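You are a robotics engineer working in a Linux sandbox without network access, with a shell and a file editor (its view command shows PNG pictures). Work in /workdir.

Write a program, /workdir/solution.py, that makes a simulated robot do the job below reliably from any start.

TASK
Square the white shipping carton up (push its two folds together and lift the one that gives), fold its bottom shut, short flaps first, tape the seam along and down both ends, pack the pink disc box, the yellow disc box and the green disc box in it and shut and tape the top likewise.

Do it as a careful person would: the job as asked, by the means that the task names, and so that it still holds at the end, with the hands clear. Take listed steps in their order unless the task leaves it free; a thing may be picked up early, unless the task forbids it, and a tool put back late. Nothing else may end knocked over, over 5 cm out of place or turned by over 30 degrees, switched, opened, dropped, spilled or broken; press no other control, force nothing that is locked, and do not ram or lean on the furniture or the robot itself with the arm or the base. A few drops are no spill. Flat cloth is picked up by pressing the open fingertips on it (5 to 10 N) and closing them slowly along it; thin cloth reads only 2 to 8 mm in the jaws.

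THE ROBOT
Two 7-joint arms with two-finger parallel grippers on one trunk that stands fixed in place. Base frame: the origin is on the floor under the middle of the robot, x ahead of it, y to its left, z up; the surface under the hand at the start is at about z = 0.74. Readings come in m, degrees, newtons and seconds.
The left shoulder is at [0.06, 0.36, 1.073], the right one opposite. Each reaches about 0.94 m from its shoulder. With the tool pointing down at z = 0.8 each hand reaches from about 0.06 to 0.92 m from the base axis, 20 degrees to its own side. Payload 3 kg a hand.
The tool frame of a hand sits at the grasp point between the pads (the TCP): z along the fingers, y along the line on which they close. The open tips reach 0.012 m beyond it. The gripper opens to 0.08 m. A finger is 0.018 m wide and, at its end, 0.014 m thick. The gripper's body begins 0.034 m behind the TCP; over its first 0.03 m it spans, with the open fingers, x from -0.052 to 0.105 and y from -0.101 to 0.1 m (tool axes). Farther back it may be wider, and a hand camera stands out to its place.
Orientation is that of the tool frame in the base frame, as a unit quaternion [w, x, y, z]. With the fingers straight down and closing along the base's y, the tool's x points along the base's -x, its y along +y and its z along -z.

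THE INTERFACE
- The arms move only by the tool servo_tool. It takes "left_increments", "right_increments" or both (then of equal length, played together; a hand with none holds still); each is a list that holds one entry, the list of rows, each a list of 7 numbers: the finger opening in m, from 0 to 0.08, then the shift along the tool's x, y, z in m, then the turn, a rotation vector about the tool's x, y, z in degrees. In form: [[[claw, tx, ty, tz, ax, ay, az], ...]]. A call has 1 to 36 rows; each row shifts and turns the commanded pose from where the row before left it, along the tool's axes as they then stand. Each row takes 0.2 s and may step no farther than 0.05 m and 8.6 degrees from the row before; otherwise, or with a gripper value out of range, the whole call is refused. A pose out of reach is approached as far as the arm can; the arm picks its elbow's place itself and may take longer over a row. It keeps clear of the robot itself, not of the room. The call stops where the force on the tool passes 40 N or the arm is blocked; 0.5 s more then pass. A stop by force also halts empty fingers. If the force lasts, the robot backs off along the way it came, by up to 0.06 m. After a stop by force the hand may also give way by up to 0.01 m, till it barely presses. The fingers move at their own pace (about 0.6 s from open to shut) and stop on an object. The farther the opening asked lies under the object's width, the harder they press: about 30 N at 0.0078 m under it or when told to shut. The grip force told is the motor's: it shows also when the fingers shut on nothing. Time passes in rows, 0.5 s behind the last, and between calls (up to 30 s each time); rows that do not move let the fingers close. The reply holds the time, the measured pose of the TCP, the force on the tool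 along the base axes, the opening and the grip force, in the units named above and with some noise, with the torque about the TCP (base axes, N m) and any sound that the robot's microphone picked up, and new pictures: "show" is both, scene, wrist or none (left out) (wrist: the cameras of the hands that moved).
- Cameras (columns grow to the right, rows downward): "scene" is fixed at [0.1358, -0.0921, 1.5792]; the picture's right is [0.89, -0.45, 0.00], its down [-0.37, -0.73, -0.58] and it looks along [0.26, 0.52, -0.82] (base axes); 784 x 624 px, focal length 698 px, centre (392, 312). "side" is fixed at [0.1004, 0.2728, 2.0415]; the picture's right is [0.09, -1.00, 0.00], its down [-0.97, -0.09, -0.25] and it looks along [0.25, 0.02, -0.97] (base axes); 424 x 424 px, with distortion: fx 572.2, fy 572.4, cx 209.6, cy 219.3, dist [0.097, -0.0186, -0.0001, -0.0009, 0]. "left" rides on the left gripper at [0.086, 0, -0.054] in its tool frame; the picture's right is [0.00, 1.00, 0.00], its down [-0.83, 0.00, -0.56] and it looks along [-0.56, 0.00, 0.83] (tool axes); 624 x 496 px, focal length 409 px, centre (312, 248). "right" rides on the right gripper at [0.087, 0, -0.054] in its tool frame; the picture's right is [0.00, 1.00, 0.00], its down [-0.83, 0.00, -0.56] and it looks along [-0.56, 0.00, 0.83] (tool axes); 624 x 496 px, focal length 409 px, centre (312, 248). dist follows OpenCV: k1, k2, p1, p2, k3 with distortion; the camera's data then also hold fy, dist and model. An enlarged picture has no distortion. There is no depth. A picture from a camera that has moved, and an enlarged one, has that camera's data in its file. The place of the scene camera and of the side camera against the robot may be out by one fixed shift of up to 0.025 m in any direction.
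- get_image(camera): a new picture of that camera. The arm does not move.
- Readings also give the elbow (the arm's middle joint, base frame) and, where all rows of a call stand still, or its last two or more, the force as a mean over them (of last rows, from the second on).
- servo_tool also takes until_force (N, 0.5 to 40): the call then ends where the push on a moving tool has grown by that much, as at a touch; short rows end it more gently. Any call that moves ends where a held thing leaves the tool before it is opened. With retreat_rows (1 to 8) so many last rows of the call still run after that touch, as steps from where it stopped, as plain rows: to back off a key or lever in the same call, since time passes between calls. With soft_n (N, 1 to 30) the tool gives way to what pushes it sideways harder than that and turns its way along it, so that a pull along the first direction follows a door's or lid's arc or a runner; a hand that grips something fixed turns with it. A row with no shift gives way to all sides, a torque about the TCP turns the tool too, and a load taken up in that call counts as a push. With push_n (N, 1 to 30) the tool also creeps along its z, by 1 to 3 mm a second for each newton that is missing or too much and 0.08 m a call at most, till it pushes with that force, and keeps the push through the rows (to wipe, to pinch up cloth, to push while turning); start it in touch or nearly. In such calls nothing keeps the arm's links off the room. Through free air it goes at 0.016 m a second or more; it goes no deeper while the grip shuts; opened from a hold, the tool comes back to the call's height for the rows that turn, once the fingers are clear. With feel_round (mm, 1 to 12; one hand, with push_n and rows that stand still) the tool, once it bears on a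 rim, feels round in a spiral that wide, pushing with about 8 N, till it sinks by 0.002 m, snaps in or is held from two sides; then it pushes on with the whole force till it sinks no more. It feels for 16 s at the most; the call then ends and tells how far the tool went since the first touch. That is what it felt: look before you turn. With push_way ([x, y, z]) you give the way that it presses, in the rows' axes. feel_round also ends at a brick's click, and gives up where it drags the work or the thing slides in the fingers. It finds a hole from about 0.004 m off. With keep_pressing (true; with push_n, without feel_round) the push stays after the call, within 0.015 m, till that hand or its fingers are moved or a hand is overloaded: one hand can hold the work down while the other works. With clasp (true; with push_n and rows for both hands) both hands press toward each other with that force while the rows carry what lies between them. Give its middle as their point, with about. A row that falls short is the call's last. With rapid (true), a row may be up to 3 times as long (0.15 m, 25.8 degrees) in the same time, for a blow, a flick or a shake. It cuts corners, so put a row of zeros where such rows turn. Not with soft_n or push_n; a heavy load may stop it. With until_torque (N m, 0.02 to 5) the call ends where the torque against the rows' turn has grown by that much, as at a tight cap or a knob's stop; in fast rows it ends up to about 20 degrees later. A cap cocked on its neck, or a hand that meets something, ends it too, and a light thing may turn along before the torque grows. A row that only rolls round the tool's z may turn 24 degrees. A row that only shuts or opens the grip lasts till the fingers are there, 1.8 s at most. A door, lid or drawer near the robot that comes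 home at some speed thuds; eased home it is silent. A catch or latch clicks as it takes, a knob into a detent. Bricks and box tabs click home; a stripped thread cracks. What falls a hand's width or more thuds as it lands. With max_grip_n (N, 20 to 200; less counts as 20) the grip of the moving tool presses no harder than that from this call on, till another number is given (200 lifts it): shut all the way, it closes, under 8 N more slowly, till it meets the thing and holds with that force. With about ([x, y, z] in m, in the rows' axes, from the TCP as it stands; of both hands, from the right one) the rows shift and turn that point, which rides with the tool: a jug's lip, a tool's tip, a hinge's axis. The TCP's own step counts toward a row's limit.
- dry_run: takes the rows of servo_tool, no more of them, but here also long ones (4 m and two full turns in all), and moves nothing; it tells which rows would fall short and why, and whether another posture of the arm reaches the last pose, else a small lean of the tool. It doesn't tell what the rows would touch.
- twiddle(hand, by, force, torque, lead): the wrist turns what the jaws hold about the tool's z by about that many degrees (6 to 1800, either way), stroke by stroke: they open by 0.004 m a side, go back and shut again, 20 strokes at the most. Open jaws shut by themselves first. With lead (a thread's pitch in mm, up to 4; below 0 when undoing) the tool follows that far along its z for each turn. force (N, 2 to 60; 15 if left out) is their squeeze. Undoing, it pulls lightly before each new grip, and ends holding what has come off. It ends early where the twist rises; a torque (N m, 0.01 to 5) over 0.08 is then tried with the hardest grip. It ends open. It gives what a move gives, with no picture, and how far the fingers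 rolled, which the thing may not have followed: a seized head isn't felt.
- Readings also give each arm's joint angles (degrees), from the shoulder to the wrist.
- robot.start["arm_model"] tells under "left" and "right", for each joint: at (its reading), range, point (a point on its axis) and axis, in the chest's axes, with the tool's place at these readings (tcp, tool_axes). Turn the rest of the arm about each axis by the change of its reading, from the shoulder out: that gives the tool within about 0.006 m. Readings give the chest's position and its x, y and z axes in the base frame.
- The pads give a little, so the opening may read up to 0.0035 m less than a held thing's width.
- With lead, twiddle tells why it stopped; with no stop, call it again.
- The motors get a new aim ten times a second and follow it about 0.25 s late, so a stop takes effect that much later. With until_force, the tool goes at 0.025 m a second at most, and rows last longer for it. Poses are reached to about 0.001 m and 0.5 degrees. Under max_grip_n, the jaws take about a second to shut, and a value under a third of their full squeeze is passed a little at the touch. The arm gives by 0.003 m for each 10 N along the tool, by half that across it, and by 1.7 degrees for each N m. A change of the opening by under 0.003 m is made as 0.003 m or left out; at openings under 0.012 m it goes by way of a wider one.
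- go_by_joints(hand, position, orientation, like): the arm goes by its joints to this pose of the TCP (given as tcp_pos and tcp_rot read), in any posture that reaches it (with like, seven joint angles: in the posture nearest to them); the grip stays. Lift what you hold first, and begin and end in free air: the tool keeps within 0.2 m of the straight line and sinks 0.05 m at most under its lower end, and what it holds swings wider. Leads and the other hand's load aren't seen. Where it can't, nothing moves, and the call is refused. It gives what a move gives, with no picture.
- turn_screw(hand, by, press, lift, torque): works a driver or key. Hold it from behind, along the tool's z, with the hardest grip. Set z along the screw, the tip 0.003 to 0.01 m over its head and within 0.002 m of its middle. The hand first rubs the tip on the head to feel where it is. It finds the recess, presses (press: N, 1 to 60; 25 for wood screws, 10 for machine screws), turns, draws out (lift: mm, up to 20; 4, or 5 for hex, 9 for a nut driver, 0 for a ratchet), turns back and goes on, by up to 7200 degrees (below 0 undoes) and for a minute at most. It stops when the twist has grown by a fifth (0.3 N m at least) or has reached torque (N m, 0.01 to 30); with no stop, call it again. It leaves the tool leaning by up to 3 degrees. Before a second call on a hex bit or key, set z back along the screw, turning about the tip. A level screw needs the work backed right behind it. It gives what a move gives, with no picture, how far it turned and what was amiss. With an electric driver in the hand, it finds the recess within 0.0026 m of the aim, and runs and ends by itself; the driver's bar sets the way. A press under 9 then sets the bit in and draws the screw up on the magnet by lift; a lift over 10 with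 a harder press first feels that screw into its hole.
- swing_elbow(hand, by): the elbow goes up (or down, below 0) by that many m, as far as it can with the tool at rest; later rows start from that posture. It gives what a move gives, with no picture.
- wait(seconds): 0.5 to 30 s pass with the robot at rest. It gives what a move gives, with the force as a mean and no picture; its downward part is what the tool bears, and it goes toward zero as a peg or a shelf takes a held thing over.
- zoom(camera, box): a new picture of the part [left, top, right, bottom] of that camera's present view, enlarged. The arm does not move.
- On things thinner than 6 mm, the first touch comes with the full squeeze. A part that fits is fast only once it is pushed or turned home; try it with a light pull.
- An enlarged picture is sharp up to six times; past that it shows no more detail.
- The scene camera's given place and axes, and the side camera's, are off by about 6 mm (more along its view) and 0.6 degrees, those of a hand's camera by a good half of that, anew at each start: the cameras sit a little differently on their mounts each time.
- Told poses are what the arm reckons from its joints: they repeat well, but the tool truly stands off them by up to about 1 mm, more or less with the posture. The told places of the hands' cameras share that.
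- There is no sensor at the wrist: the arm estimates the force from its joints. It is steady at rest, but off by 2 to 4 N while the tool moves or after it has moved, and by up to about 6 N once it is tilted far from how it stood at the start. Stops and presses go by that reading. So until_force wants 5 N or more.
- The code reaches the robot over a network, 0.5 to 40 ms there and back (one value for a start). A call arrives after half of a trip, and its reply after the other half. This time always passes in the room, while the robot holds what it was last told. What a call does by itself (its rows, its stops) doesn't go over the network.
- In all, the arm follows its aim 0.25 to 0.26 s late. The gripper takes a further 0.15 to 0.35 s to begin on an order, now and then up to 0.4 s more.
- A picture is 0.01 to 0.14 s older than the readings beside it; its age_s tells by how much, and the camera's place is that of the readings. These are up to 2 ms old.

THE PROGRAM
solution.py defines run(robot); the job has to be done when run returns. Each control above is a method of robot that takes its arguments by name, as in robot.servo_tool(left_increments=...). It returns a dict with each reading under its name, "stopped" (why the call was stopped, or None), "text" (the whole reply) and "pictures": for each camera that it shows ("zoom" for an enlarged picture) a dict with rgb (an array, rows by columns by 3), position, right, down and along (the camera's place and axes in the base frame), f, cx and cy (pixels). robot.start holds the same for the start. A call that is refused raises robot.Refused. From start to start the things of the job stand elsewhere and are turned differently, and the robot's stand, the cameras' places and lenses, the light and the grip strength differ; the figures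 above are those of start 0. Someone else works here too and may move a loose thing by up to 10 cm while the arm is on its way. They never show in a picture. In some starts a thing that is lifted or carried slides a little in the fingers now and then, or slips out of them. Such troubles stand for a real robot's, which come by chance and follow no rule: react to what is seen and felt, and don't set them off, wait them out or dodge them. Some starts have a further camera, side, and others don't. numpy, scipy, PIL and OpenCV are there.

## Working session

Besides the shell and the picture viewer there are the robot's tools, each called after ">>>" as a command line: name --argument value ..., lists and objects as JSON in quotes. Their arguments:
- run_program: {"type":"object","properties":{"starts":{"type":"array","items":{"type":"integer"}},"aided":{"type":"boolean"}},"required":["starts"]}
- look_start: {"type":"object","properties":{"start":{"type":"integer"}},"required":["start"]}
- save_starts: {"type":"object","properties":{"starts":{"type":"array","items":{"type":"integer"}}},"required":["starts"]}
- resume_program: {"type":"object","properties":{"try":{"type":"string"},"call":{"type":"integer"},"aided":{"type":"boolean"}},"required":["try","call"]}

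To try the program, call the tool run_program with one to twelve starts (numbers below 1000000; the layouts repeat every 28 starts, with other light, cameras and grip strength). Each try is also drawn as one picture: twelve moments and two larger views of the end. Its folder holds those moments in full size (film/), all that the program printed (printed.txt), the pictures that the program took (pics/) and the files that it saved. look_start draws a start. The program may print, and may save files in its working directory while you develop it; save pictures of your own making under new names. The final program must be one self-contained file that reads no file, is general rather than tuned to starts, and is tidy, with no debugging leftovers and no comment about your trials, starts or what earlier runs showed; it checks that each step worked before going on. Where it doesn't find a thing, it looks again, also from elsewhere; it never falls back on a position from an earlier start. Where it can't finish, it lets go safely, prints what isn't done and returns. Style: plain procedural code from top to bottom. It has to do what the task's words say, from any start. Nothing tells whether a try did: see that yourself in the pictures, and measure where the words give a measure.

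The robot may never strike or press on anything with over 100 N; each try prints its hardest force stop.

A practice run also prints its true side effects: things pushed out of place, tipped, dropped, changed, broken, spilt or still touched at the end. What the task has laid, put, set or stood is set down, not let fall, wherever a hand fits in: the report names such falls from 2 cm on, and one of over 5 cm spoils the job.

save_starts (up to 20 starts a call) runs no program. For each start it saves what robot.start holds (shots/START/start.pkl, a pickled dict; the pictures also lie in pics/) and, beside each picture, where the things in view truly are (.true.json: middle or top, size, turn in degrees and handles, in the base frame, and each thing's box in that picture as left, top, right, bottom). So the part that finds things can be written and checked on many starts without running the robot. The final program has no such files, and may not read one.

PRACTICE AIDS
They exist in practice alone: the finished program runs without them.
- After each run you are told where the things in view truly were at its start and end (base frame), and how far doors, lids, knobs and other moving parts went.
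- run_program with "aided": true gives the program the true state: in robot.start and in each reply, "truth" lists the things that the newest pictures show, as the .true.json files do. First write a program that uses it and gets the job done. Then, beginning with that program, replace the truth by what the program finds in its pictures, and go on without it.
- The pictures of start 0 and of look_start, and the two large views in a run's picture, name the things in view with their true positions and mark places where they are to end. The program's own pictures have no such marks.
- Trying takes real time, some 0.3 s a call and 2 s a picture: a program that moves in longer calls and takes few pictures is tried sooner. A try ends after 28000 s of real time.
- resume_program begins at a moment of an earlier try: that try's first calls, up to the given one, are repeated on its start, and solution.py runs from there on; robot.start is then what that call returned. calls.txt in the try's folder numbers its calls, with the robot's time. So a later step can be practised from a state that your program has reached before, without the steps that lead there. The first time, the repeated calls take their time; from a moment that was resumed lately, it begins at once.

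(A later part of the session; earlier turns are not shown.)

```bash
cd /workdir && cat src/room.py
```

```text
# ---------------------------------------------------------------- room on the table

def lattice(*ranges):
    return np.stack(np.meshgrid(*ranges, indexing='ij'), -1).reshape(-1, len(ranges))


def outline(half_x, half_y, *heights):
    points = lattice(*(np.linspace(-half, half, 2 + int(half / 0.008)) for half in (half_x, half_y)), heights)
    return points[(np.abs(points[:, 0]) == half_x) | (np.abs(points[:, 1]) == half_y)]


def slab(half_x, half_y, height):
    return lattice(*(np.linspace(-half, half, 2 + int(half / 0.012)) for half in (half_x, half_y)), [height])


HAND_BODY = np.vstack([outline(0.021, 0.102, -0.034, -0.09), lattice([-0.052], [-0.022, 0.022], [-0.045, -0.08]),
                       lattice([0.075, 0.111], [-0.019, 0.019], [-0.05, -0.085]),
                       [0.055 * heading(a) - back * Z for a in range(0, 360, 45) for back in (0.15, 0.22, 0.29)]])
GUN_BODY = (np.array([HUB[:2] + 0.0545 * heading(a)[:2] for a in range(0, 360, 20)] + [(0.153, -0.05), (0.14, -0.063), (-0.153, -0.018)]))
GUN_BODY = (np.array([(x, y, z) for x, y in GUN_BODY for z in (0, 0.058)]) - GRIP[0]) @ GRIP[1]
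GUN_OUTLINE = outline(0.153, 0.055, 0.03)
# Blocks that hold each thing: middle and half sizes in its own axes, and how far it leans back.
BULK = {name: [((half[2] - 0.004) * Z, half, 0)] for name, half in BOXES.items()}
BULK['tape gun'] = [((0.0375, 0.0095, 0), (0.051, 0.051, 0.058), 0), ((-0.087, -0.018, 0), (0.067, 0.012, 0.046), 0),
                    ((0.115, -0.035, 0), (0.04, 0.028, 0.058), 0)]
BULK['fallen tape gun'] = [(middle * MIRROR, half, lean) for middle, half, lean in BULK['tape gun']]
BULK['leaflet'] = [((0.0445, 0, -0.0227), (0.05, 0.21, 0.297), 27)]
BULK['wall'] = [((0, 1.012, 0), (2, 1, 2), 0)]
BULK['flat carton'] = [((0, 0, 0), (0.12, 0.17, 0.012), 0)]
BULK['standing carton'] = [((0, 0, 0), (LENGTH, WIDTH, 0.17), 0), ((0, 0, 0.125), (LENGTH, WIDTH + 0.062, 0.018), 0)]


def hand_points(*poses, holding=np.zeros((0, 3))):
    points = []
    for place, axes, opening in poses:
        fingers = [(x, y * (opening / 2 + thick), z) for x in (-0.009, 0.009) for y in (-1, 1)
                   for thick, z in ((0, 0.012), (0.014, 0.012), (0.02, -0.012), (0.025, -0.034))]
        points.append(place + np.vstack([fingers, HAND_BODY, holding]) @ axes.T)
    return np.vstack(points)


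def room(points, names):
    """How near the points (the last axis but one) come to these things; below 0 if they reach into one."""
    least = np.full(points.shape[:-2], 1.0)
    for name in names:
        pose = S['at'][name]
        for middle, half, lean in BULK[name]:
            beyond = np.abs((points - placed(np.array(middle), pose)) @ (rot(Z, pose[2]) @ rot(Y, lean))) - half
            least = np.minimum(least, (np.linalg.norm(np.maximum(beyond, 0), axis=-1) + np.minimum(beyond.max(-1), 0)).min(-1))
    return least


def spread_over(points, poses):
    """Points that belong to the pose (0, 0, 0), at each of these poses."""
    turns = Rotation.from_rotvec(poses[:, 2:3] * Z, degrees=True).as_matrix()
    return points @ turns.transpose(0, 2, 1) + (poses * (1, 1, 0))[:, None]


def room_at(points, poses, names):
    return np.concatenate([room(spread_over(points, poses[k:k + 100]), names) for k in range(0, len(poses), 100)])


def crowding(points, poses, moving=np.inf):
    """Grows where the points, put at the poses, come near the things on the table. A box costs no more than moving it."""
    points = points[np.unique(np.round(points / 0.008), axis=0, return_index=True)[1]]
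    cost = 0
    S['gaps'] = []  # dev
    for name, height in [(colour, 0.11) for colour in COLOURS] + [('tape gun', 0.11), ('leaflet', 0.3)]:
        gap = room_at(points[points[:, 2] < TABLE + height], poses, [name])
        S['gaps'].append(gap)  # dev
        cost = cost + np.minimum(5 * shortfall(gap, 0.025) + 0.5 * shortfall(gap, 0.06), moving if name in COLOURS else np.inf)
    return cost


def overhang(points, poses):
    return 8 * shortfall(((spread_over(points, poses) - S['corner']) @ S['inward']).min(1), 0.025)


def least_strain(options):
    least = 20
    for option in options:
        least = min(least, strain(*option)) if least > 0.3 else least
    return least


def cheapest(poses, costs, paths):
    """The pose at which its cost and the strain of the moves there add up to the least. Each move is a choice of (hand, path).
    A pose that strains the arms tells against those near it."""
    feared, totals = np.zeros(len(poses)), {}
    while len(totals) < (40 if min(totals.values(), default=20) < 12 else 200):
        k = np.argmin(costs + feared)
        if k in totals:
            break
        load = 0
        for options in paths(poses[k]):
            load += least_strain(options) if load < 20 else 0
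        totals[k] = costs[k] + load
        feared = np.maximum(feared, min(load, 4) * (1 - np.linalg.norm((poses - poses[k]) / (0.06, 0.06, 20), axis=1)))
        feared[k] = max(feared[k], load)
    best = min(totals, key=totals.get)
    S['dbg'] = '%.1f+%.1f n=%d gaps %s' % (costs[best], totals[best] - costs[best], len(totals), I([g[best] * 1e3 for g in S['gaps']]))  # dev
    S['dbg'] += ' ' + ','.join('%.1f' % least_strain(p) for p in paths(poses[best]))  # dev
    if totals[best] - costs[best] >= 20:
        raise Snag('there is no place on the table where the hands can do this')
    return poses[best]


def table_poses(step, turns):
    ahead, left, turn = lattice(np.arange(0.06, 0.36, step), np.arange(-0.6, -0.28, step), turns).T
    places = S['corner'] + np.outer(ahead, S['inward']) + np.outer(left, np.cross(Z, S['inward']))
    return np.column_stack([places[:, :2], turn])


def work_sweep(pose):
    """Points of all that comes near the table while the carton that stands at a pose is worked on."""
    points = [hand_points(*taping_path(pose, packed), holding=GUN_BODY) for packed in (False, True)]
    return np.vstack(points + [hand_points(*sum(tipping_paths(pose, lying_place(pose), -0.025), [])), hand_points(*short_flap_path(pose, True, 1, 100)[::4]),
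                               hand_points(*sum(long_flap_paths(pose, True), [])), placed(slab(0.15, WIDTH + 0.01, 0.04), pose)])


def flat_sweep(flat):
    return np.vstack([hand_points(*sum(fold_paths(flat, OPENING + EASING, (12, 9, 0.02, 0.03)), [])), placed(slab(0.12, 0.17, 0.01), flat)])


def standing_moves(lying, place, shut):
    """The ways to stand a carton up that lies a little less handily than at this pose."""
    lying = np.r_[lying[:3] + (-0.01, 0.01, -4), lying[3:]]
    return [(hand, path[:-1:3] + path[-1:]) for hand, path in standing_paths(lying, place, shut)]


def choose_work_place():
    """Where the carton is to stand: on the table, with room for the hands and the gun, and within easy reach."""
    poses = table_poses(0.018, np.arange(-30, 31, 6))
    costs = 60 * ((poses[:, :2] - 0.52 * heading(13 - if_far(13))[:2]) ** 2).sum(1) + ((poses[:, 2] - 2 + if_far(20)) / 25) ** 2
    costs += crowding(work_sweep(np.zeros(3)), poses, 1.5) + overhang(outline(0.08, 0.06, 0), poses)
    costs += np.minimum(overhang(outline(LENGTH, WIDTH, 0), poses), 3 - if_far(2))

    def paths(pose):
        near, far = pose + (-0.012, 0, -3), pose + (0.005, 0, 5)
        (keeping, second, _), holding = long_flap_paths(near, True), holding_path(far, False)
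        tipping = [first + path[::3] for first, path in zip(clasping_paths(near), tipping_paths(near, lying_place(pose), 0))]
        folding = short_flap_path(far, False, 1, 105)
        moves = [('right', taping_path(near, True)), ('right', taping_path(far, True)), ('right', tipping[1]), ('left', tipping[0]),
                 ('left', holding_path(near, True)), ('left', holding), ('left', spreading_paths(far)[0][:1]),
                 (S['lead'], keeping + second[::9]), (S['lead'], folding[::12])]
        return [[option] for option in moves] + [standing_moves(opened(lying_place(pose)), pose, True)]
    return cheapest(poses, costs, paths)


def opened(pose, skew=0, short=0, long=0):
    return np.r_[pose[:3], skew, short, short, long, long]


def lying_pose(flat):
    """Where the carton that is squared up from this flat pose comes to lie."""
    return opened(np.r_[placed(0.048 * Y, flat)[:2], flat[2]], 16)


def choose_flat_place(flat, work):
    """Where the flat carton is to lie, so that the hands get at its folds and can take it on to the work place."""
    poses = np.vstack([flat, table_poses(0.015, np.arange(-35, 26, 5))])
    costs = crowding(flat_sweep(np.zeros(3)), poses, 1.2) + overhang(outline(0.05, 0.15, 0), poses)
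    costs += 40 * ((poses[:, :2] - work[:2]) ** 2).sum(1) + (wrap(poses[:, 2] - work[2]) / 28) ** 2 + (wrap(poses[:, 2] - flat[2]) / 90) ** 2
    costs[0] -= 1

    def paths(pose):
        folding = fold_paths(pose + (0.008, 0.008, 0), OPENING + EASING, (30, 30, 1, 1))
        return [standing_moves(lying_pose(pose), work, False)] + [[option] for option in zip(HANDS, folding)]
    return cheapest(poses, costs, paths)


def drag_route(start, goal):
    """The flat carton's poses on its way, by the place where it has the most room to turn."""
    turn, vias = wrap(goal[2] - start[2]), (start[:2] + goal[:2]) / 2 + lattice(*[np.arange(-0.15, 0.16, 0.025)] * 2)
    routes = np.array([[start, (*via, start[2] + first * turn), (*via, start[2] + second * turn), (*goal[:2], start[2] + turn)]
                       for via in vias for first, second in ((0.5, 0.5), (0, 0.5), (0.5, 1), (0, 1))])
    poses = np.concatenate([routes[:, :-1] + share * np.diff(routes, axis=1) for share in (0.25, 0.5, 0.75, 1)], 1)
    costs = crowding(placed(outline(0.12, 0.17, 0.01), np.zeros(3)), poses.reshape(-1, 3)) + overhang(outline(0.04, 0.04, 0), poses.reshape(-1, 3))
    costs = costs.reshape(len(routes), -1)
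    lengths = np.linalg.norm(np.diff(routes[..., :2], axis=1), axis=2).sum(1)
    return list(routes[np.argmin(costs.max(1) + costs.mean(1) + 8 * lengths)])


def other_things(name):
    return [other for other in S['at'] if other in BULK and other != name]


def beyond_reach(poses):
    """How much farther off they are than the lead hand reaches when it points straight down."""
    return np.maximum(np.linalg.norm(to_shoulder(S['lead'], poses), axis=-1) - 0.775, 0)


def hand_room(name, grasp):
    """How near the hand comes to other things on its way down to a box."""
    way = [grasp, backed(grasp, PEEK / 2)] + [raised(backed(grasp, PEEK), by) for by in (0, 0.025, 0.05, 0.08)]
    return room(hand_points(*way), other_things(name))


def wanted_grasps(name, box):
    """The grasps by which a standing box is packed or a lying one is stood up, each with the box's pose as the hand faces it."""
    grasp, ways = (box_grasp, (0, 180)) if name in COLOURS else (edge_grasp, (0, 90, 180, 270))
    return [(box + (0, 0, way), grasp(box + (0, 0, way))) for way in ways]


def easy_grasps(name, box):
    return [(facing, grasp) for facing, grasp in wanted_grasps(name, box)
            if hand_room(name, grasp) > 0.012 and strain(S['lead'], [grasp]) < 12]


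def sliding_holds(name):
    """The holds by which a box can be slid and that the hand has room for, the squarest first.
    Each comes after the pose that the box takes in it, as jaws that shut askew turn it."""
    box, leans = S['at'][name], np.arange(-45, 46, 15)
    if name in COLOURS:
        holds = [((abs(askew) + abs(lean)) / 15 + (off != 0.012) / 2, box + askew * Z, box_grasp(box + way * Z, askew, off, lean))
                 for way, askew, off, lean in lattice((0, 180), (0, -15, 15, -30, 30, -44, 44), (-0.012, 0, 0.012), leans)]
        holds += [(2.5 + abs(lean) / 15, box, box_grasp(box, across, 0, lean)) for across, lean in lattice((90, 270), np.arange(-60, 61, 15))]
    else:
        holds = [(lean / 15, box, top_press(box, askew, lean)) for askew, lean in lattice(np.arange(0, 360, 30), (0, 25, 40))]
    holds = [(cost + 3 * shortfall(gap, 0.02), at, hold) for cost, at, hold in holds for gap in [hand_room(name, hold)] if gap > 0.008]
    return ((at, hold) for _, at, hold in sorted(holds, key=lambda entry: entry[0]) if strain(S['lead'], [backed(hold, PEEK), hold]) < 12)


def grasp_room(name, poses, others, turn=0):
    """The room for the best of the wanted grasps, if a box were at each of these poses."""
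    return np.max([room_at(hand_points(grasp), poses, others) for _, grasp in wanted_grasps(name, turn * Z)], 0)


def free_places(name, box, hold, kept_clear):
    """Where a box that is held so can be slid to, out of the way of the points. Those at which it is easy to grasp come first."""
    half, others = BOXES[name], other_things(name)
    poses = box + lattice(*[np.arange(-0.16, 0.17, 0.02)] * 2, np.arange(-75, 76, 15))
    body = placed(outline(half[0], half[1] + 0.005, 0.01, 2 * half[2]), np.zeros(3))
    hand = (hand_points(hold) - placed(0 * Z, box)) @ rot(Z, box[2]) + TABLE * Z
    costs = 6 * np.linalg.norm(poses[:, :2] - box[:2], axis=1) + np.abs(poses[:, 2] - box[2]) / 90 + overhang(body, poses)
    costs += 4 * shortfall(cKDTree(kept_clear).query(spread_over(body, poses))[0].min(1), 0.04)
    costs += 2 * shortfall(room_at(body, poses, others), 0.035) + 3 * (beyond_reach(poses) > 0) + 30 * beyond_reach(poses)
    costs += 4 * shortfall(grasp_room(name, poses, others), 0.03)
    order, awkward = np.argsort(costs)[:300], []
    for k in order:
        gaps = room_at(np.vstack([body, hand]), box + np.linspace(0, 1, 8)[:, None] * (poses[k] - box), others)
        if gaps.min() > min(gaps[0], 0.008) - 0.003:
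            if costs[k] < costs[order[0]] + 1.5 and easy_grasps(name, poses[k]):
                yield poses[k]
            else:
                awkward.append(poses[k])
    yield from awkward


def is_cramped(path):
    """The right wrist would come too near its own shoulder."""
    return min(np.linalg.norm(to_shoulder('right', backed(pose, 0.25)[0])) for pose in path) < 0.34


def returning_paths(name, gun):
    """The ways for the right hand to take the gun from this pose back to its place or, if it has to be turned over, near it."""
    place, grasp, others = S['gun place'], gun_grasp(gun), other_things(name)
    paths = [[grasp, above('right', grasp), carried_along(above('right', grasp), gun, place)]]
    if 'fallen' in name:
        places = [np.r_[placed(by * X, place)[:2], place[2]] for by in (0, 0.04, 0.08)]
        paths = [turning_path(gun, at, side) for at in places for side in (1, -1) if room(placed(GUN_OUTLINE, at), others) > -0.02]
    return [path for path in paths if not is_cramped(path) and room(hand_points(path[0]), others) > 0.008 and strain('right', path) < 10]


def handier_place(name):
    """A pose near its own place that the gun can be dragged to, and from which it can be taken."""
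    gun, place = S['at'][name], S['gun place']
    poses = np.r_[place[:2], gun[2]] + lattice(*[np.arange(-0.12, 0.13, 0.03)] * 2, np.arange(-90, 91, 30))
    body = placed(GUN_OUTLINE, np.zeros(3))
    costs = 12 * np.linalg.norm(poses[:, :2] - place[:2], axis=1) + np.abs(poses[:, 2] - gun[2]) / 45
    costs += 6 * shortfall(room_at(body, poses, other_things(name)), 0.03) + overhang(outline(0.09, 0.05, 0), poses)
    for pose in poses[np.argsort(costs)[:120]]:
        if all(returning_paths(name, pose + off * X) for off in (-0.015, 0.015)):
            return pose
    raise Snag('the tape gun lies where it cannot be taken')


def righting_paths(name):
    """The ways to stand a lying box up that the hand has room for, each with the pose at which the box ends."""
    others, found = other_things(name), []
    release = hand_points(righting_path(0 * Z, 0 * Z)[-1][:2] + (0.08,))
    for box, _ in easy_grasps(name, S['at'][name]):
        places = box + lattice(*[np.arange(-0.16, 0.17, 0.04)] * 2, np.arange(-90, 91, 30))
        costs = 4 * np.linalg.norm(places[:, :2] - box[:2], axis=1) + np.abs(places[:, 2] - box[2]) / 120
        costs += overhang(outline(0.06, 0.06, 0), places) + 6 * shortfall(room_at(release, places, others), 0.03)
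        costs += 2 * shortfall(grasp_room(COLOURS[0], places, others, 90), 0.04)
        for k in np.argsort(costs)[:60:6]:
            path = righting_path(box, places[k])
            if room(hand_points(*path[1:], holding=lattice((-0.04, 0.04), (-0.038, 0.038), (0, 0.05))), others) > 0.012:
                found.append((costs[k], places[k] + (0, 0, 90), path))
    return [entry[1:] for entry in sorted(found, key=lambda entry: entry[0])]
```

```bash
cd /workdir && cut -c1-260 runs/104_start109/log.txt | sed -n 1,200p; ls runs/104_start109
```

```text
== 0 look the table over t=0 call=0 g=0 cpu=0
   table 820,85,-45
  see pink 811,-23,73 q0.62 err 0,1,0
  see yell 767,-109,147 q0.76 err 1,1,0
  see gree 906,-151,149 q0.74 err 0,2,0
  see tapegun 436,-571,321 q0.86 
  see leaf 885,-454,-30 q0.95 
  see flatcart 719,-363,330 q0.67 err -1,2,0
== 1 bring the flat carton within reach t=6 call=8 g=2 cpu=10
   work 629,-293,-6 7.4+1.8 n=32 gaps 114,62,114,21,48 0.1,0.1,0.1,0.1,0.1,0.1,0.1,0.0,0.0,1.1
   flat 639,-350,15 1.0+2.4 n=35 gaps 121,47,151,42,57 1.1,1.3,0.0
   reach right rank 13.5 s 8,38,11,58,-6,90,13 -> 11,52,10,35,-7,99,12 
  see gree 906,-151,148 q0.78 err 0,2,-1
  again gree 906,-153,149 q0.83 err 0,0,0
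   shift green 906,-151,148 866,-191,148 askew 0
  again gree 905,-153,149 q0.65 err -1,0,0
  see gree 868,-192,149 q0.71 err 1,1,0
   route 719,-363,330 654,-357,330 654,-357,375 639,-350,375
  again flatcart 720,-364,330 q0.66 err 0,2,0
  see flatcart 640,-348,-4 q0.67 err -1,1,0
     truth  | C 646,-279,741 yaw -94 tilt 0
   route 640,-348,-4 640,-349,6 640,-349,15 639,-350,15
  again flatcart 641,-349,-3 q0.65 err 0,0,1
  see flatcart 640,-350,29 q0.66 err -1,0,0
     truth  | C 607,-289,741 yaw -61 tilt 0
   route 640,-350,29 640,-350,29 640,-350,22 639,-350,15
  again flatcart 642,-351,29 q0.64 err 1,0,0
  see flatcart 641,-350,18 q0.66 err 0,0,0
     truth  | C 620,-284,741 yaw -72 tilt 0
== 2 square the carton up t=173 call=72 g=12 cpu=109
  again flatcart 641,-351,18 q0.65 
  see lyinslee 626,-302,19,18,-2,2,1,-2 q0.54 err -1,2,1
     truth  lw=72 | C 604,-236,838 yaw -72 tilt 72
== 3 stand it bottom up t=270 call=95 g=14 cpu=114
   reach right rank 2.4 J 48,-59,-62,158,-89,32,-155 -> 149,-59,-122,58,-29,126,-154 
  again lyinslee 627,-306,18,18,-2,2,0,-1 q0.47 err 0,-2,0
   stand right 42
     !! t=300.6 right hand out of reach, approached as far as the arm can: row 3 (row 3: joint 1 at its end (1 is at the shoulder); short by 0.009
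     ?? t=304.6 right drift from 163,-61,-124,28,-33,145,-159 to 95,45,-129,121,38,90,-92 not 38,-32,-40,123,-18,80,-44
   reach right rank 0.1 s 37,-31,-39,121,-16,81,-45 -> 37,-31,-39,121,-16,81,-45 | now 95,44,-129,119,36,92,-92
  see stanslee 629,-287,-6,2,0,0,2,-2 q0.53 err -1,2,0
     truth  rw=87 | C 640,-218,860 yaw 174 tilt 90
== 4 fold the short bottom flaps t=307 call=113 g=16 cpu=118
   reach right rank 5.5 J -34,42,41,59,-25,102,-108 -> -25,50,42,77,-21,93,-90 
  again stanslee 629,-288,-6,3,0,1,0,-1 q0.47 err 0,1,0
[shorts] t=331.8 | L p=580,-273,914 e=0,-1,2 F=0,-2,4 g=0.0 | R p=677,-302,913 e=-1,1,2 F=0,1,0 g=0.0
  see stanslee 626,-288,-10,3,65,61,-2,-2 q0.57 err 0,1,1
     flaps 3,65,61,-2,-2
     truth  rbf=63 lbf=65 rw=87 | C 643,-220,860 yaw 169 tilt 90
== 5 fold the long bottom flaps t=365 call=131 g=18 cpu=123
  again stanslee 626,-289,-10,3,64,62,-2,-2 q0.54 err 0,0,1
[A] t=389.2 | L p=631,-259,930 e=-1,-2,3 F=-2,-2,6 | R p=619,-325,918 e=0,1,2 F=-1,4,2
[longs] t=401.5 | L p=631,-259,926 e=-1,-2,3 F=0,-2,4 | R p=620,-318,927 e=0,1,3 F=-2,3,6
  see stanslee 625,-289,-10,2,83,82,53,52 q0.65 err 0,1,0
     flaps 2,85,82,53,52
     truth  bbf=53 fbf=53 rbf=89 rw=87 lbf=89 | C 641,-220,860 yaw 170 tilt 90
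== 6 tape the bottom t=433 call=152 g=20 cpu=128
  see tapegun 435,-571,321 q0.85 
  again stanslee 629,-288,-10,3,89,86,54,50 q0.69 err 3,2,0
  again tapegun 436,-572,321 q0.91 err 1,1,-1
   gun: tcp in gun axes [-33.4 -17.   32.7] tilt 0 yaw off 0.2 grip 41.2 told [-28.  -18.5  52. ]
     !! t=472.9 heard: thud
     !! t=472.9 stopped in row 12 (right hand): the held thing left the tool; the commanded pose is now the measured one
SNAG Trouble while trying to tape the bottom: a move was stopped: stopped in row 12 (right hand): the held thing left the tool; the commanded pose is now the measured one.
   <snag> rbf=90 bbf=87 fbf=87 lbf=90 lw=87 | C 641,-220,860 yaw 170 tilt 90
[snag] t=472.9 | L p=547,-276,928 e=0,0,7 F=0,0,5 q=50,48,6,71,-25,49,59 | R p=548,-529,1088 e=0,0,0 F=-2,-1,-3 g=0.0 q=-42,17,9,98,33,105,23
  see stanslee 624,-287,-9,3,88,82,53,52 q0.67 err 0,2,1
     truth  bbf=53 fbf=53 rbf=89 rw=87 lbf=89 | C 639,-219,860 yaw 170 tilt 90
     tape [0.0, 0.0]
SNAG It has not worked to tape the bottom.
  see falltapegun 702,-414,350 q0.69 
  again falltapegun 704,-414,349 q0.86 
  again falltapegun 705,-419,352 q0.74 err 1,0,-1
     !! t=510.3 stopped in row 3 (right hand): the force on the tool passed its limit at 49 N (the readings are from after the stop); the commande
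SNAG Trouble while trying to tape the bottom: a move was stopped: stopped in row 3 (right hand): the force on the tool passed its limit at 49 N (the readings are from after the stop); the commanded pose is now the measured one.
   <snag> lbf=89 bbf=85 fbf=53 btf=5 rbf=90 rw=87 | C 643,-227,866 yaw 171 tilt 90
[snag] t=510.3 | L p=462,6,1282 e=-1,-1,0 F=0,0,1 q=22,-10,16,102,7,78,-24 | R p=714,-398,925 e=0,0,0 F=-2,2,5 q=-18,28,16,103,-8,49,11
  see stanslee 627,-288,-10,2,88,83,52,52 q0.66 err 0,1,0
     truth  bbf=53 fbf=53 rbf=89 rw=87 lbf=89 | C 643,-220,860 yaw 170 tilt 90
     tape [0.0, 0.0]
SNAG It has not worked to tape the bottom.
  see falltapegun 705,-420,354 q0.45 
  again falltapegun 704,-420,354 q0.88 err 1,-1,0
  again falltapegun 705,-419,353 q0.84 err 2,0,-1
     !! t=542.2 stopped in row 3 (right hand): the force on the tool passed its limit at 50 N (the readings are from after the stop); the commande
SNAG Trouble while trying to tape the bottom: a move was stopped: stopped in row 3 (right hand): the force on the tool passed its limit at 50 N (the readings are from after the stop); the commanded pose is now the measured one.
   <snag> lbf=89 bbf=78 fbf=53 btf=2 rbf=89 rw=87 | C 646,-222,864 yaw 170 tilt 90
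[snag] t=542.2 | L p=462,7,1283 e=0,0,1 F=0,-1,0 q=21,-10,16,102,8,79,-24 | R p=716,-402,926 e=0,0,0 F=-2,2,6 q=-23,29,22,102,-12,50,9
  see stanslee 629,-290,-8,2,89,83,52,52 q0.66 err -1,1,1
     truth  bbf=53 fbf=53 rbf=89 rw=87 lbf=89 | C 644,-221,860 yaw 171 tilt 90
     tape [0.0, 0.0]
SNAG It has not worked to tape the bottom.
  see falltapegun 705,-420,354 q0.39 
  see falltapegun 705,-418,352 q0.37 
  see falltapegun 711,-452,49 q0.36 
  see falltapegun 703,-419,354 q0.64 
  again falltapegun 704,-420,354 q0.87 err 1,-1,0
  again falltapegun 705,-419,353 q0.87 err 2,0,-1
     !! t=589.8 stopped in row 2 (right hand): the force on the tool passed its limit at 51 N (the readings are from after the stop); the commande
SNAG Trouble while trying to tape the bottom: a move was stopped: stopped in row 2 (right hand): the force on the tool passed its limit at 51 N (the readings are from after the stop); the commanded pose is now the measured one.
   <snag> lbf=89 bbf=77 fbf=53 rbf=89 rw=87 | C 648,-224,866 yaw 172 tilt 90
[snag] t=589.8 | L p=462,7,1281 e=0,-1,-1 F=0,0,0 q=20,-11,17,102,8,78,-24 | R p=718,-402,926 e=0,0,0 F=-2,1,3 q=-28,31,28,101,-16,52,12
  see stanslee 634,-294,-6,2,88,83,52,52 q0.65 err 0,1,0
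     truth  bbf=53 fbf=53 rbf=89 rw=87 lbf=89 | C 645,-224,860 yaw 174 tilt 90
     tape [0.0, 0.0]
SNAG It has not worked to tape the bottom.
FAILED tape the bottom
calls.txt
film
film.png
g01.pkl
g02.pkl
g03.pkl
g04.pkl
g05.pkl
g06.pkl
g07.pkl
g08.pkl
g09.pkl
g10.pkl
g11.pkl
g12.pkl
g13.pkl
g14.pkl
g15.pkl
g16.pkl
g17.pkl
g18.pkl
g19.pkl
g20.pkl
g21.pkl
g22.pkl
g23.pkl
g24.pkl
g25.pkl
g26.pkl
g27.pkl
g28.pkl
g29.pkl
g30.pkl
g31.pkl
g32.pkl
g33.pkl
g34.pkl
g35.pkl
g36.pkl
g37.pkl
g38.pkl
g39.pkl
g40.pkl
g41.pkl
g42.pkl
g43.pkl
log.txt
pics
printed.txt
s01_snag.pkl
s01_snag.png
s02_snag.pkl
s02_snag.png
s03_snag.pkl
s03_snag.png
s04_snag.pkl
s04_snag.png
solution.py
state00.pkl
state01.pkl
state02.pkl
state03.pkl
state04.pkl
state05.pkl
state06.pkl
```

View /workdir/runs/104_start109/film.png

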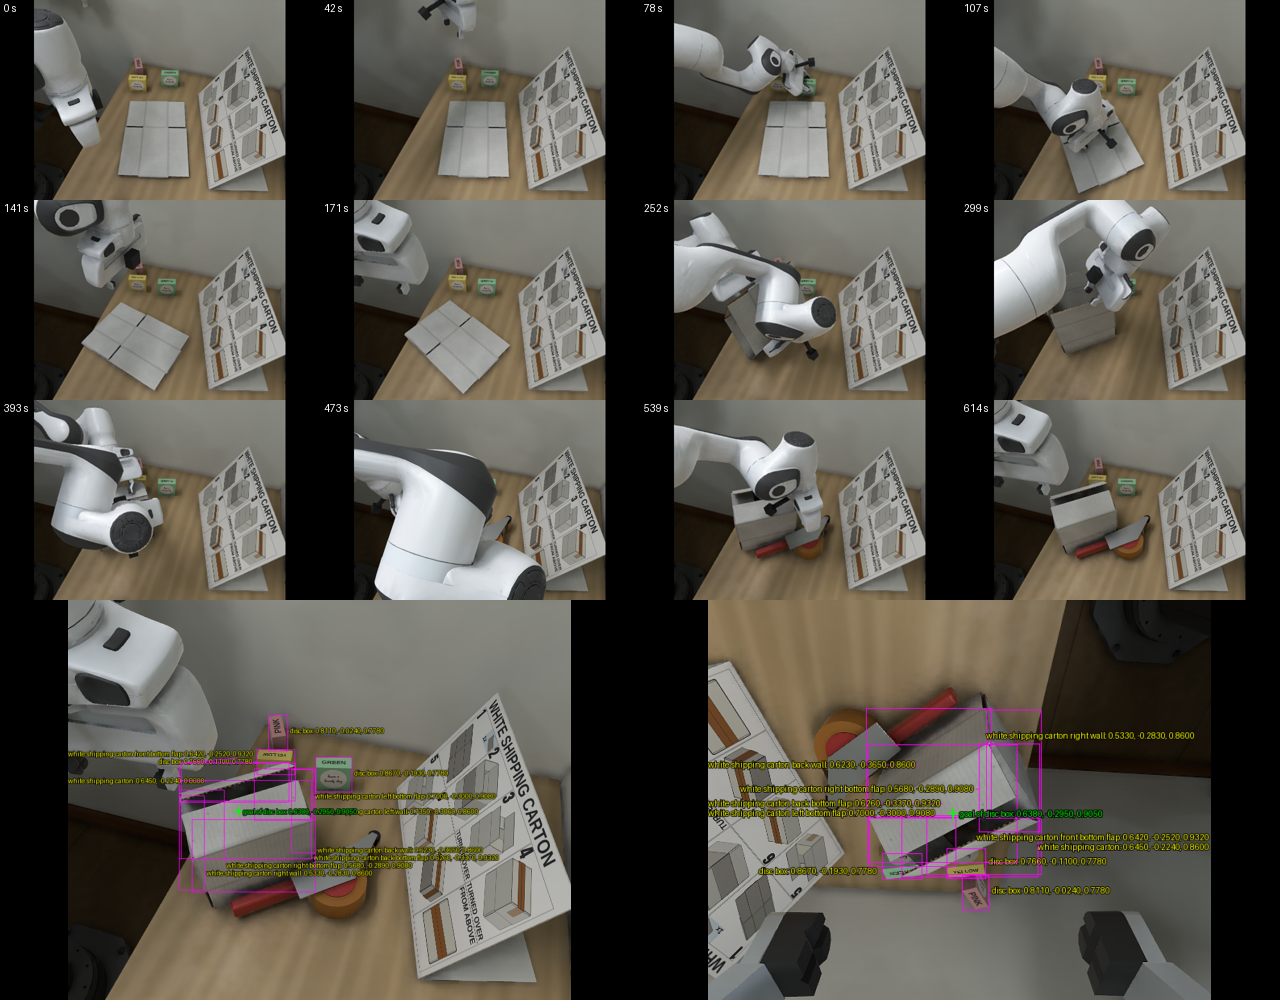

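```bash
cd /workdir && sed -n '/^== 16/,$p' runs/104_start71/log.txt | cut -c1-420; echo; sed -n '/^== 11/,/^== 15/p' runs/104_start74/log.txt | cut -c1-220; cat src/dev.py | sed -n 1,113p
```

```text
== 16 tape the top t=879 call=341 g=41 cpu=95
  see tapegun 562,-204,11 q0.89 
   reach right rank 1.6 s 7,-6,5,119,1,78,1 -> 7,-2,8,123,1,71,3 
   reach left rank 2.0 J 4,-10,31,124,5,64,34 -> -2,24,22,127,63,32,-126 
  again stancart 542,64,1,0,85,78,43,46 q0.76 err -2,-1,-1
  again tapegun 561,-202,9 q0.90 err -2,-2,-1
   gun: tcp in gun axes [-33.3 -17.6  32.4] tilt 0 yaw off 0.2 grip 29.7 told [-28.  -18.5  52. ]
     !! t=991.3 heard: snap
    119,40:1 119,40:1 118,40:1 116,40:1 114,40:1 113,40:2 111,40:3 110,40:4 108,40:5R 108,25:4R 108,8:3 107,8:6R 94,16:-6 94,14:-2 94,12:2R 78,11:2R 55,11:4R 30,11:1R 0,11:0R 30,11:1 60,10:4 94,11:1 121,2:0S 119,8:-3 119,8:-3 118,8:-4 116,8:-6 114,8:-7 113,8:-7 111,8:-8 110,8:-8 108,8:-9 107,8:-8 105,8:-10 104,8:-10g23 102,8:-11g23 102,25:-9g23 101,25:-10g23 99,25:-4g29 98,25:-3g29 96,25:-4g31 96,40:-4g31
[down] t=1047.8 | R p=535,-226,773 e=-2,-2,5 F=0,0,-2 g=22.0
  see stancart 545,75,2,0,90,90,89,88 q0.57 err -1,-2,0
     truth  btf=90 ltf=90 ftf=90 rtf=90 lw=90 | C 543,148,791 yaw 2 tilt 90
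     tape [0.5, 0.5]
SNAG It has not worked to tape the top.
  see tapegun 564,-207,10 q0.91 
   reach right rank 1.6 s 6,-5,8,119,1,78,3 -> 5,-2,10,123,1,71,4 
   reach left rank 1.8 s -29,-18,59,125,17,66,24 -> -29,32,49,130,43,22,-115 
  again stancart 544,76,1,-1,90,90,88,88 q0.72 err -1,-1,-1
  again tapegun 563,-205,8 q0.91 err -2,-1,-1
   gun: tcp in gun axes [-33.5 -17.2  32.9] tilt 0 yaw off 0.1 grip 30.1 told [-28.  -18.5  52. ]
    119,40:1 119,40:1 118,40:1 116,40:2 114,40:3 113,40:4R 113,25:3 111,25:4R 111,8:4R 94,16:-6 94,14:-5 94,12:0R 78,11:2R 55,11:2R 30,11:1R 0,11:1R 30,11:3RR 60,11:4R 94,11:2RR 121,2:1 119,8:1 119,8:1 118,8:0 116,8:-1 114,8:-3 113,8:-5R 113,25:-4R 113,40:-6R 114,40:1SRSRSRSR
     !! t=1188.0 heard: snap
[down] t=1211.4 | R p=538,-227,773 e=0,0,0 F=0,1,-1 g=22.0
  see stancart 545,74,2,0,90,90,67,68 q0.51 err -2,-2,0
     truth  ltf=90 btf=90 ftf=90 lw=90 rtf=90 | C 544,148,791 yaw 2 tilt 90
     tape [1.0, 1.0]
     tape [0.93, 1.0]
     tape [1.0]
== 17 put the tape gun back t=1228 call=493 g=50 cpu=109
DONE t=1234

== 11 pack the pink box t=621 call=244 g=26 cpu=68
  see pink 497,435,-4 q0.72 err 0,-1,-1
  again pink 498,436,-3 q0.84 err 1,0,0
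   shift pink 497,435,-4 497,415,-4 askew 0
  again pink 497,435,-3 q0.82 err 0,-1,0
  see pink 496,415,-4 q0.70 err 0,-1,0
  again pink 497,415,-4 q0.83 err 1,-1,0
  again pink 496,415,-4 q0.77 err 0,-1,0
  again stancart 526,84,1,0,2,1,-57,-59 q0.67 err 0,1,1
[in] t=681.9 | L p=561,112,817 e=0,0,0 F=0,0,1 g=31.0
  see stancart 526,86,1,0,2,-1,-59,-58 q0.68 err 0,1,1
     truth  ftf=-60 btf=-59 | C 525,156,791 yaw 0 tilt 90
     inside [0.1, 0.21]
== 12 pack the yellow box t=692 call=281 g=34 cpu=83
  see yell 681,274,53 q0.72 err 0,-1,-1
  again yell 681,275,54 q0.73 err 0,0,0
  again yell 681,275,54 q0.73 err 0,0,0
  again stancart 526,86,1,0,2,-1,-57,-59 q0.59 err 0,1,1
[in] t=730.7 | L p=563,59,821 e=0,0,0 F=-1,0,3 g=31.0
  see stancart 526,86,0,0,2,-1,-58,-58 q0.64 err 0,1,0
     truth  ftf=-60 btf=-60 | C 525,156,791 yaw 0 tilt 90
     inside [0.19, 0.19]
== 13 pack the green box t=743 call=307 g=39 cpu=87
  see gree 627,381,134 q0.66 err 0,-1,0
  again gree 628,381,133 q0.79 err 1,-1,-1
  again gree 628,381,134 q0.65 err 1,-1,0
     !! t=765.6 heard: thud
     !! t=765.6 stopped in row 5 (left hand): the held thing left the tool; the commanded pose is now the measured one
SNAG Trouble while trying to pack the green box: a move was stopped: stopped in row 5 (left hand): the held thing left the tool; the commanded pose is now the measured one.
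   <snag> ftf=-60 rw=90 fbf=90 btf=-60 rbf=90 lbf=90 bbf=90 | C 525,156,791 yaw 0 tilt 90
[snag] t=765.6 | L p=582,311,1095 e=0,0,0 F=0,1,1 g=0.0 q=1,-5,5,121,0,64,-79 | R p=327,-200,1282 e=0,0,0 F=0,0,1 q=-9,-53,20,130,24,94,-48
  see stancart 526,86,0,0,2,-1,-59,-59 q0.65 err 0,1,0
     truth  ftf=-60 btf=-60 | C 525,156,791 yaw 0 tilt 90
     inside [0.0, 0.0]
     inside [0.0]
SNAG It has not worked to pack the green box.
  see gree 594,317,106 q0.67 err 0,-1,0
  again gree 594,317,106 q0.71 err 0,-1,0
  again gree 594,318,106 q0.78 err 0,0,0
  again stancart 527,86,1,0,2,0,-58,-60 q0.62 err 1,1,1
[in] t=815.8 | L p=490,113,818 e=0,0,0 F=0,0,3 g=31.0
  see stancart 525,89,-1,0,2,0,-59,-58 q0.60 err 1,0,0
     truth  ftf=-60 btf=-59 lw=90 | C 525,160,791 yaw -1 tilt 90
     inside [0.1, 0.17]
== 14 fold the short top flaps t=827 call=355 g=50 cpu=95
  again stancart 524,90,-1,0,2,0,-57,-58 q0.56 err 0,1,0
[shorts] t=847.5 | L p=576,97,849 e=1,-1,2 F=1,1,4 g=0.0 | R p=472,81,849 e=-2,1,2 F=-2,-2,5 g=0.0
  see stancart 527,88,0,0,61,60,-58,-58 q0.69 err 0,1,0
     flaps 0,61,60,-58,-58
     truth  ftf=-59 btf=-59 ltf=60 rtf=60 lw=90 | C 527,159,791 yaw 0 tilt 90
== 15 fold the long top flaps t=879 call=371 g=52 cpu=99


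import pickle, time, builtins
_LOG = open('log.txt', 'w')
def print(*a):
    t = ' '.join(str(x) for x in a)
    if t.startswith(('Trouble', 'It has not', 'Cannot', 'The hands stay')): t = 'SNAG ' + t
    if t.startswith('Not done'): t = 'FAILED ' + t[10:].split(';')[0]
    if t.startswith('The carton is packed'): t = 'DONE t=%.0f' % S['reply']['time_s']
    _LOG.write(t + '\n'); _LOG.flush()
def I(v): return ','.join('%d' % round(x) for x in v)
KNOWN = ('time_s', 'left_', 'right_', 'chest', 'left joints allow', 'right joints allow', 'stops so far', 'hardest press', 'force stops')
def trace(hands, rows):
    r = S['reply']; S['calls'] = S.get('calls', 0) + 1
    if 'wall' in S:
        gap = (S['wall'][1] - arm_balls('left', joints('left')[None])[0] @ S['wall'][0] - BALL_RADII)[LINKS:WRIST].min()
        if 'left' in hands and (gap < 0.025 or S.get('qlog')): print('     ?? t=%.1f wall gap %d q=%s p=%s' % (r['time_s'], gap * 1e3, I(joints('left')), I(measured('left')[0] * 1e3)))
    for h in hands:
        if h in S.get('before', {}) and not r['stopped'] and not S.get('offline'):
            q, (p, R) = S['before'][h][0][None], S['before'][h][1]
            for row in rows[h + '_increments'][0]:
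                p, R = p + R @ row[1:4], R @ Rotation.from_rotvec(row[4:], degrees=True).as_matrix()
                q = arm_solve(h, q, p, R, 2)[0]
            if np.abs(q[0] - joints(h)).max() > 15: print('     ?? t=%.1f %s drift from %s to %s not %s' % (r['time_s'], h, I(S['before'][h][0]), I(joints(h)), I(q[0])))
    for l in r['text'].split('\n'):
        if l and not l.startswith(KNOWN) and not (l.startswith('heard') and 'rip' in l) and 'as much as was asked' not in l: print('     !! t=%.1f' % r['time_s'], l[:130])
def trace_plan(hand, rank, byj, track):
    off = np.abs(track[0] - joints(hand)).max()
    if S.get('plans', 1) and (rank > 1.5 or off > 10 or S.get('plans') == 2 and rank > 0.6): print('   reach', hand, 'rank %.1f' % rank, 'J' if byj else 's', I(track[0]), '->', I(track[-1]), '| now ' + I(joints(hand)) if off > 10 else '')
def note(tag, *hands, q=False):
    r = S['reply']; s = '[%s] t=%.1f' % (tag, r['time_s'])
    for h in hands:
        s += ' | %s p=%s e=%s F=%s' % (h[0].upper(), I(measured(h)[0] * 1000), I((measured(h)[0] - S[h][0]) * 1000), I(force(h)))
        if S[h][2] < 0.005: s += ' g=%.1f' % (jaws(h) * 1000)
        if q: s += ' q=%s' % I(joints(h))
    print(s)
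def save(name, pic):
    cv2.imwrite(name + '.png', pic['rgb'][:, :, ::-1]); pickle.dump(pic, open(name + '.pkl', 'wb'))
def truth(r):
    T = {}
    for t in r.get('truth') or []:
        n = t['name'].replace('white shipping carton', 'C').strip()
        if n == 'disc box': T.setdefault('boxes', []).append(t)
        else: T[n] = t
    return T
def brief(T):
    s = ''
    for k, t in T.items():
        if k != 'boxes' and 'now' in t and abs(t['now']) > 1.5 and k not in ('C back wall',) and not (k == 'C left wall' and 'C right wall' in T): s += ' %s=%.0f' % (''.join(w[0] for w in k.split()[1:]), t['now'])
    for k in S.get('watch', ('C',)):
        for t in (T.get(k, []) if k == 'boxes' else [T[k]] if k in T else []):
            s += ' | %s %s yaw %d tilt %s' % (k[:3], I(np.array(t.get('centre', t.get('top'))) * 1000), t.get('yaw'), t.get('tilt'))
    return s
def snap(tag='', cam='side', keep=True):
    r = S['robot'].get_image(camera=cam); T = truth(r); S['n'] = S.get('n', 0) + 1
    if keep: save('s%02d_%s' % (S['n'], tag), r['pictures'][cam])
    print('   <%s>' % tag + brief(T))
    return T
def zoomP(cam, P, half, tag):
    c = S.setdefault('cams', {}).get(cam) or S['robot'].get_image(camera=cam)['pictures'][cam]; S['cams'][cam] = c
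    d = np.array(P) - c['position']; u = c['cx'] + c['f'] * (d @ c['right']) / (d @ c['along']); v = c['cy'] + c['f'] * (d @ c['down']) / (d @ c['along'])
    r = S['robot'].zoom(camera=cam, box=[max(0, int(u - half)), max(0, int(v - half)), int(u + half), int(v + half)]); S['n'] = S.get('n', 0) + 1
    save('s%02d_%s' % (S['n'], tag), r['pictures']['zoom'])
def resume(robot, start=22):
    s0 = pickle.load(open('/workdir/shots/%d/start.pkl' % start, 'rb'))
    for k in ('arm_model', 'chest position'): robot.start.setdefault(k, s0[k])
    begin(robot)
    for h in HANDS:
        if robot.start[h + '_finger_force'] > 10: S[h] = S[h][:2] + (0.0,)
def true_pose(name, T, guess):
    if name in BOXES and T.get('boxes'):
        b = min(T['boxes'], key=lambda b: np.linalg.norm(np.array(b['centre'][:2]) - guess[:2])); return np.r_[b['centre'][:2], b['yaw']]
    if 'tape gun' in name and 'red tape gun' in T: return np.r_[T['red tape gun']['centre'][:2], T['red tape gun']['yaw']]
    if name == 'flat carton' and 'C' in T: c = T['C']; return np.r_[(np.array(c['centre']) + 0.07 * heading(c['yaw']))[:2], c['yaw'] + 90]
    if name.split()[-1] in ('carton', 'sleeve') and 'C' in T and 'C back wall' in T:
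        a, b = np.array(T['C']['centre']), np.array(T['C back wall']['centre']); return np.r_[(a + b)[:2] / 2, T['C']['yaw'] if abs(a[2] - b[2]) < .01 and T['C'].get('tilt', 0) % 180 < 45 or 1 else 0]
def judge(name, pose, share, tag='see'):
    T = S.get('T', {}); t = true_pose(name, T, pose); K = np.r_[1e3, 1e3, np.ones(len(pose) - 2)]
    if not S.get('mute'): print('  %s %s %s q%.2f' % (tag, ''.join(w[:4] for w in name.split()), I(pose * K), share), '' if t is None else 'err ' + I(np.r_[(pose[:2] - t[:2]) * 1e3, wrap(pose[2] - t[2], 90)]))
class Spy:
    """keeps the truth and pictures of the newest looks"""
    def __init__(s, robot): s.r = robot; s.last = None
    def __getattr__(s, k):
        f = getattr(s.r, k)
        if k in ('start', 'Refused'): return f
        def g(**a):
            if k == 'servo_tool': S['before'] = {h: (joints(h), measured(h)) for h in HANDS}
            r = f(**a); S['ncalls'] = S.get('ncalls', 0) + 1
            if k == 'get_image':
                if s.last != k: S['T'] = {}; S['g'] = S.get('g', 0) + 1; S['pics'] = {}
                t = truth(r); t['boxes'] = S['T'].get('boxes', []) + t.get('boxes', []); S['T'].update(t); S['pics'].update(r['pictures'])
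                if not S.get('offline'): pickle.dump((S['pics'], S['T'], {k: S.get(k) for k in KEEP}), open('g%02d.pkl' % S['g'], 'wb'))
            s.last = k
            return r
        return g
KEEP = ('at', 'mounts', 'casts', 'inward', 'corner', 'wall', 'work', 'form', 'held', 'lead')
def mark(words):
    k = S['k'] = S['k'] + 1
    if k > LAST: return False
    print('== %d %s t=%.0f call=%d g=%d cpu=%.0f' % (k, words, S['reply']['time_s'], S.get('ncalls', 0), S.get('g', 0), time.process_time()))
    if not S.get('offline'): pickle.dump({n: v for n, v in S.items() if n not in ('robot', 'reply', 'pics', 'gaps', 'cams', 'views')}, open('state%02d.pkl' % k, 'wb'))
    return True
def trouble():
    if 'log' in S: print(S.pop('log'))
    snap('snag', 'scene'); note('snag', 'left', 'right', q=True)
def gun_check():
    if not S.get('guncheck'): return
    t = truth(S['robot'].get_image(camera='right')).get('red tape gun')
    if t: print('   gun: tcp in gun axes', np.round((measured('right')[0] - t['centre']) @ rot(Z, t['yaw']) * 1e3 + (0, 0, 29), 1), 'tilt', t['tilt'], 'yaw off', round(wrap(azimuth(-S['right'][1][:, 0]) - t['yaw']), 1), 'grip', S['reply']['right_finger_force'], 'told', np.round((S['right'][0] - placed(0 * Z, S['at']['tape gun'])) @ rot(Z, S['at']['tape gun'][2]) * 1e3, 1))
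S['guncheck'] = 1
def gun_now():
    t = [truth(S['robot'].get_image(camera=c)).get('red tape gun') for c in ('left', 'right')]; t = t[0] or t[1]
    print('     gun', t and (I(np.array(t['centre']) * 1e3), t['yaw'], t['tilt'], I((np.array(t['handles'][0]) - measured('right')[0]) * 1e3)), 'p', I(measured('right')[0] * 1e3), 'F', I(force('right')), 'g%.1f' % (jaws('right') * 1e3))
```

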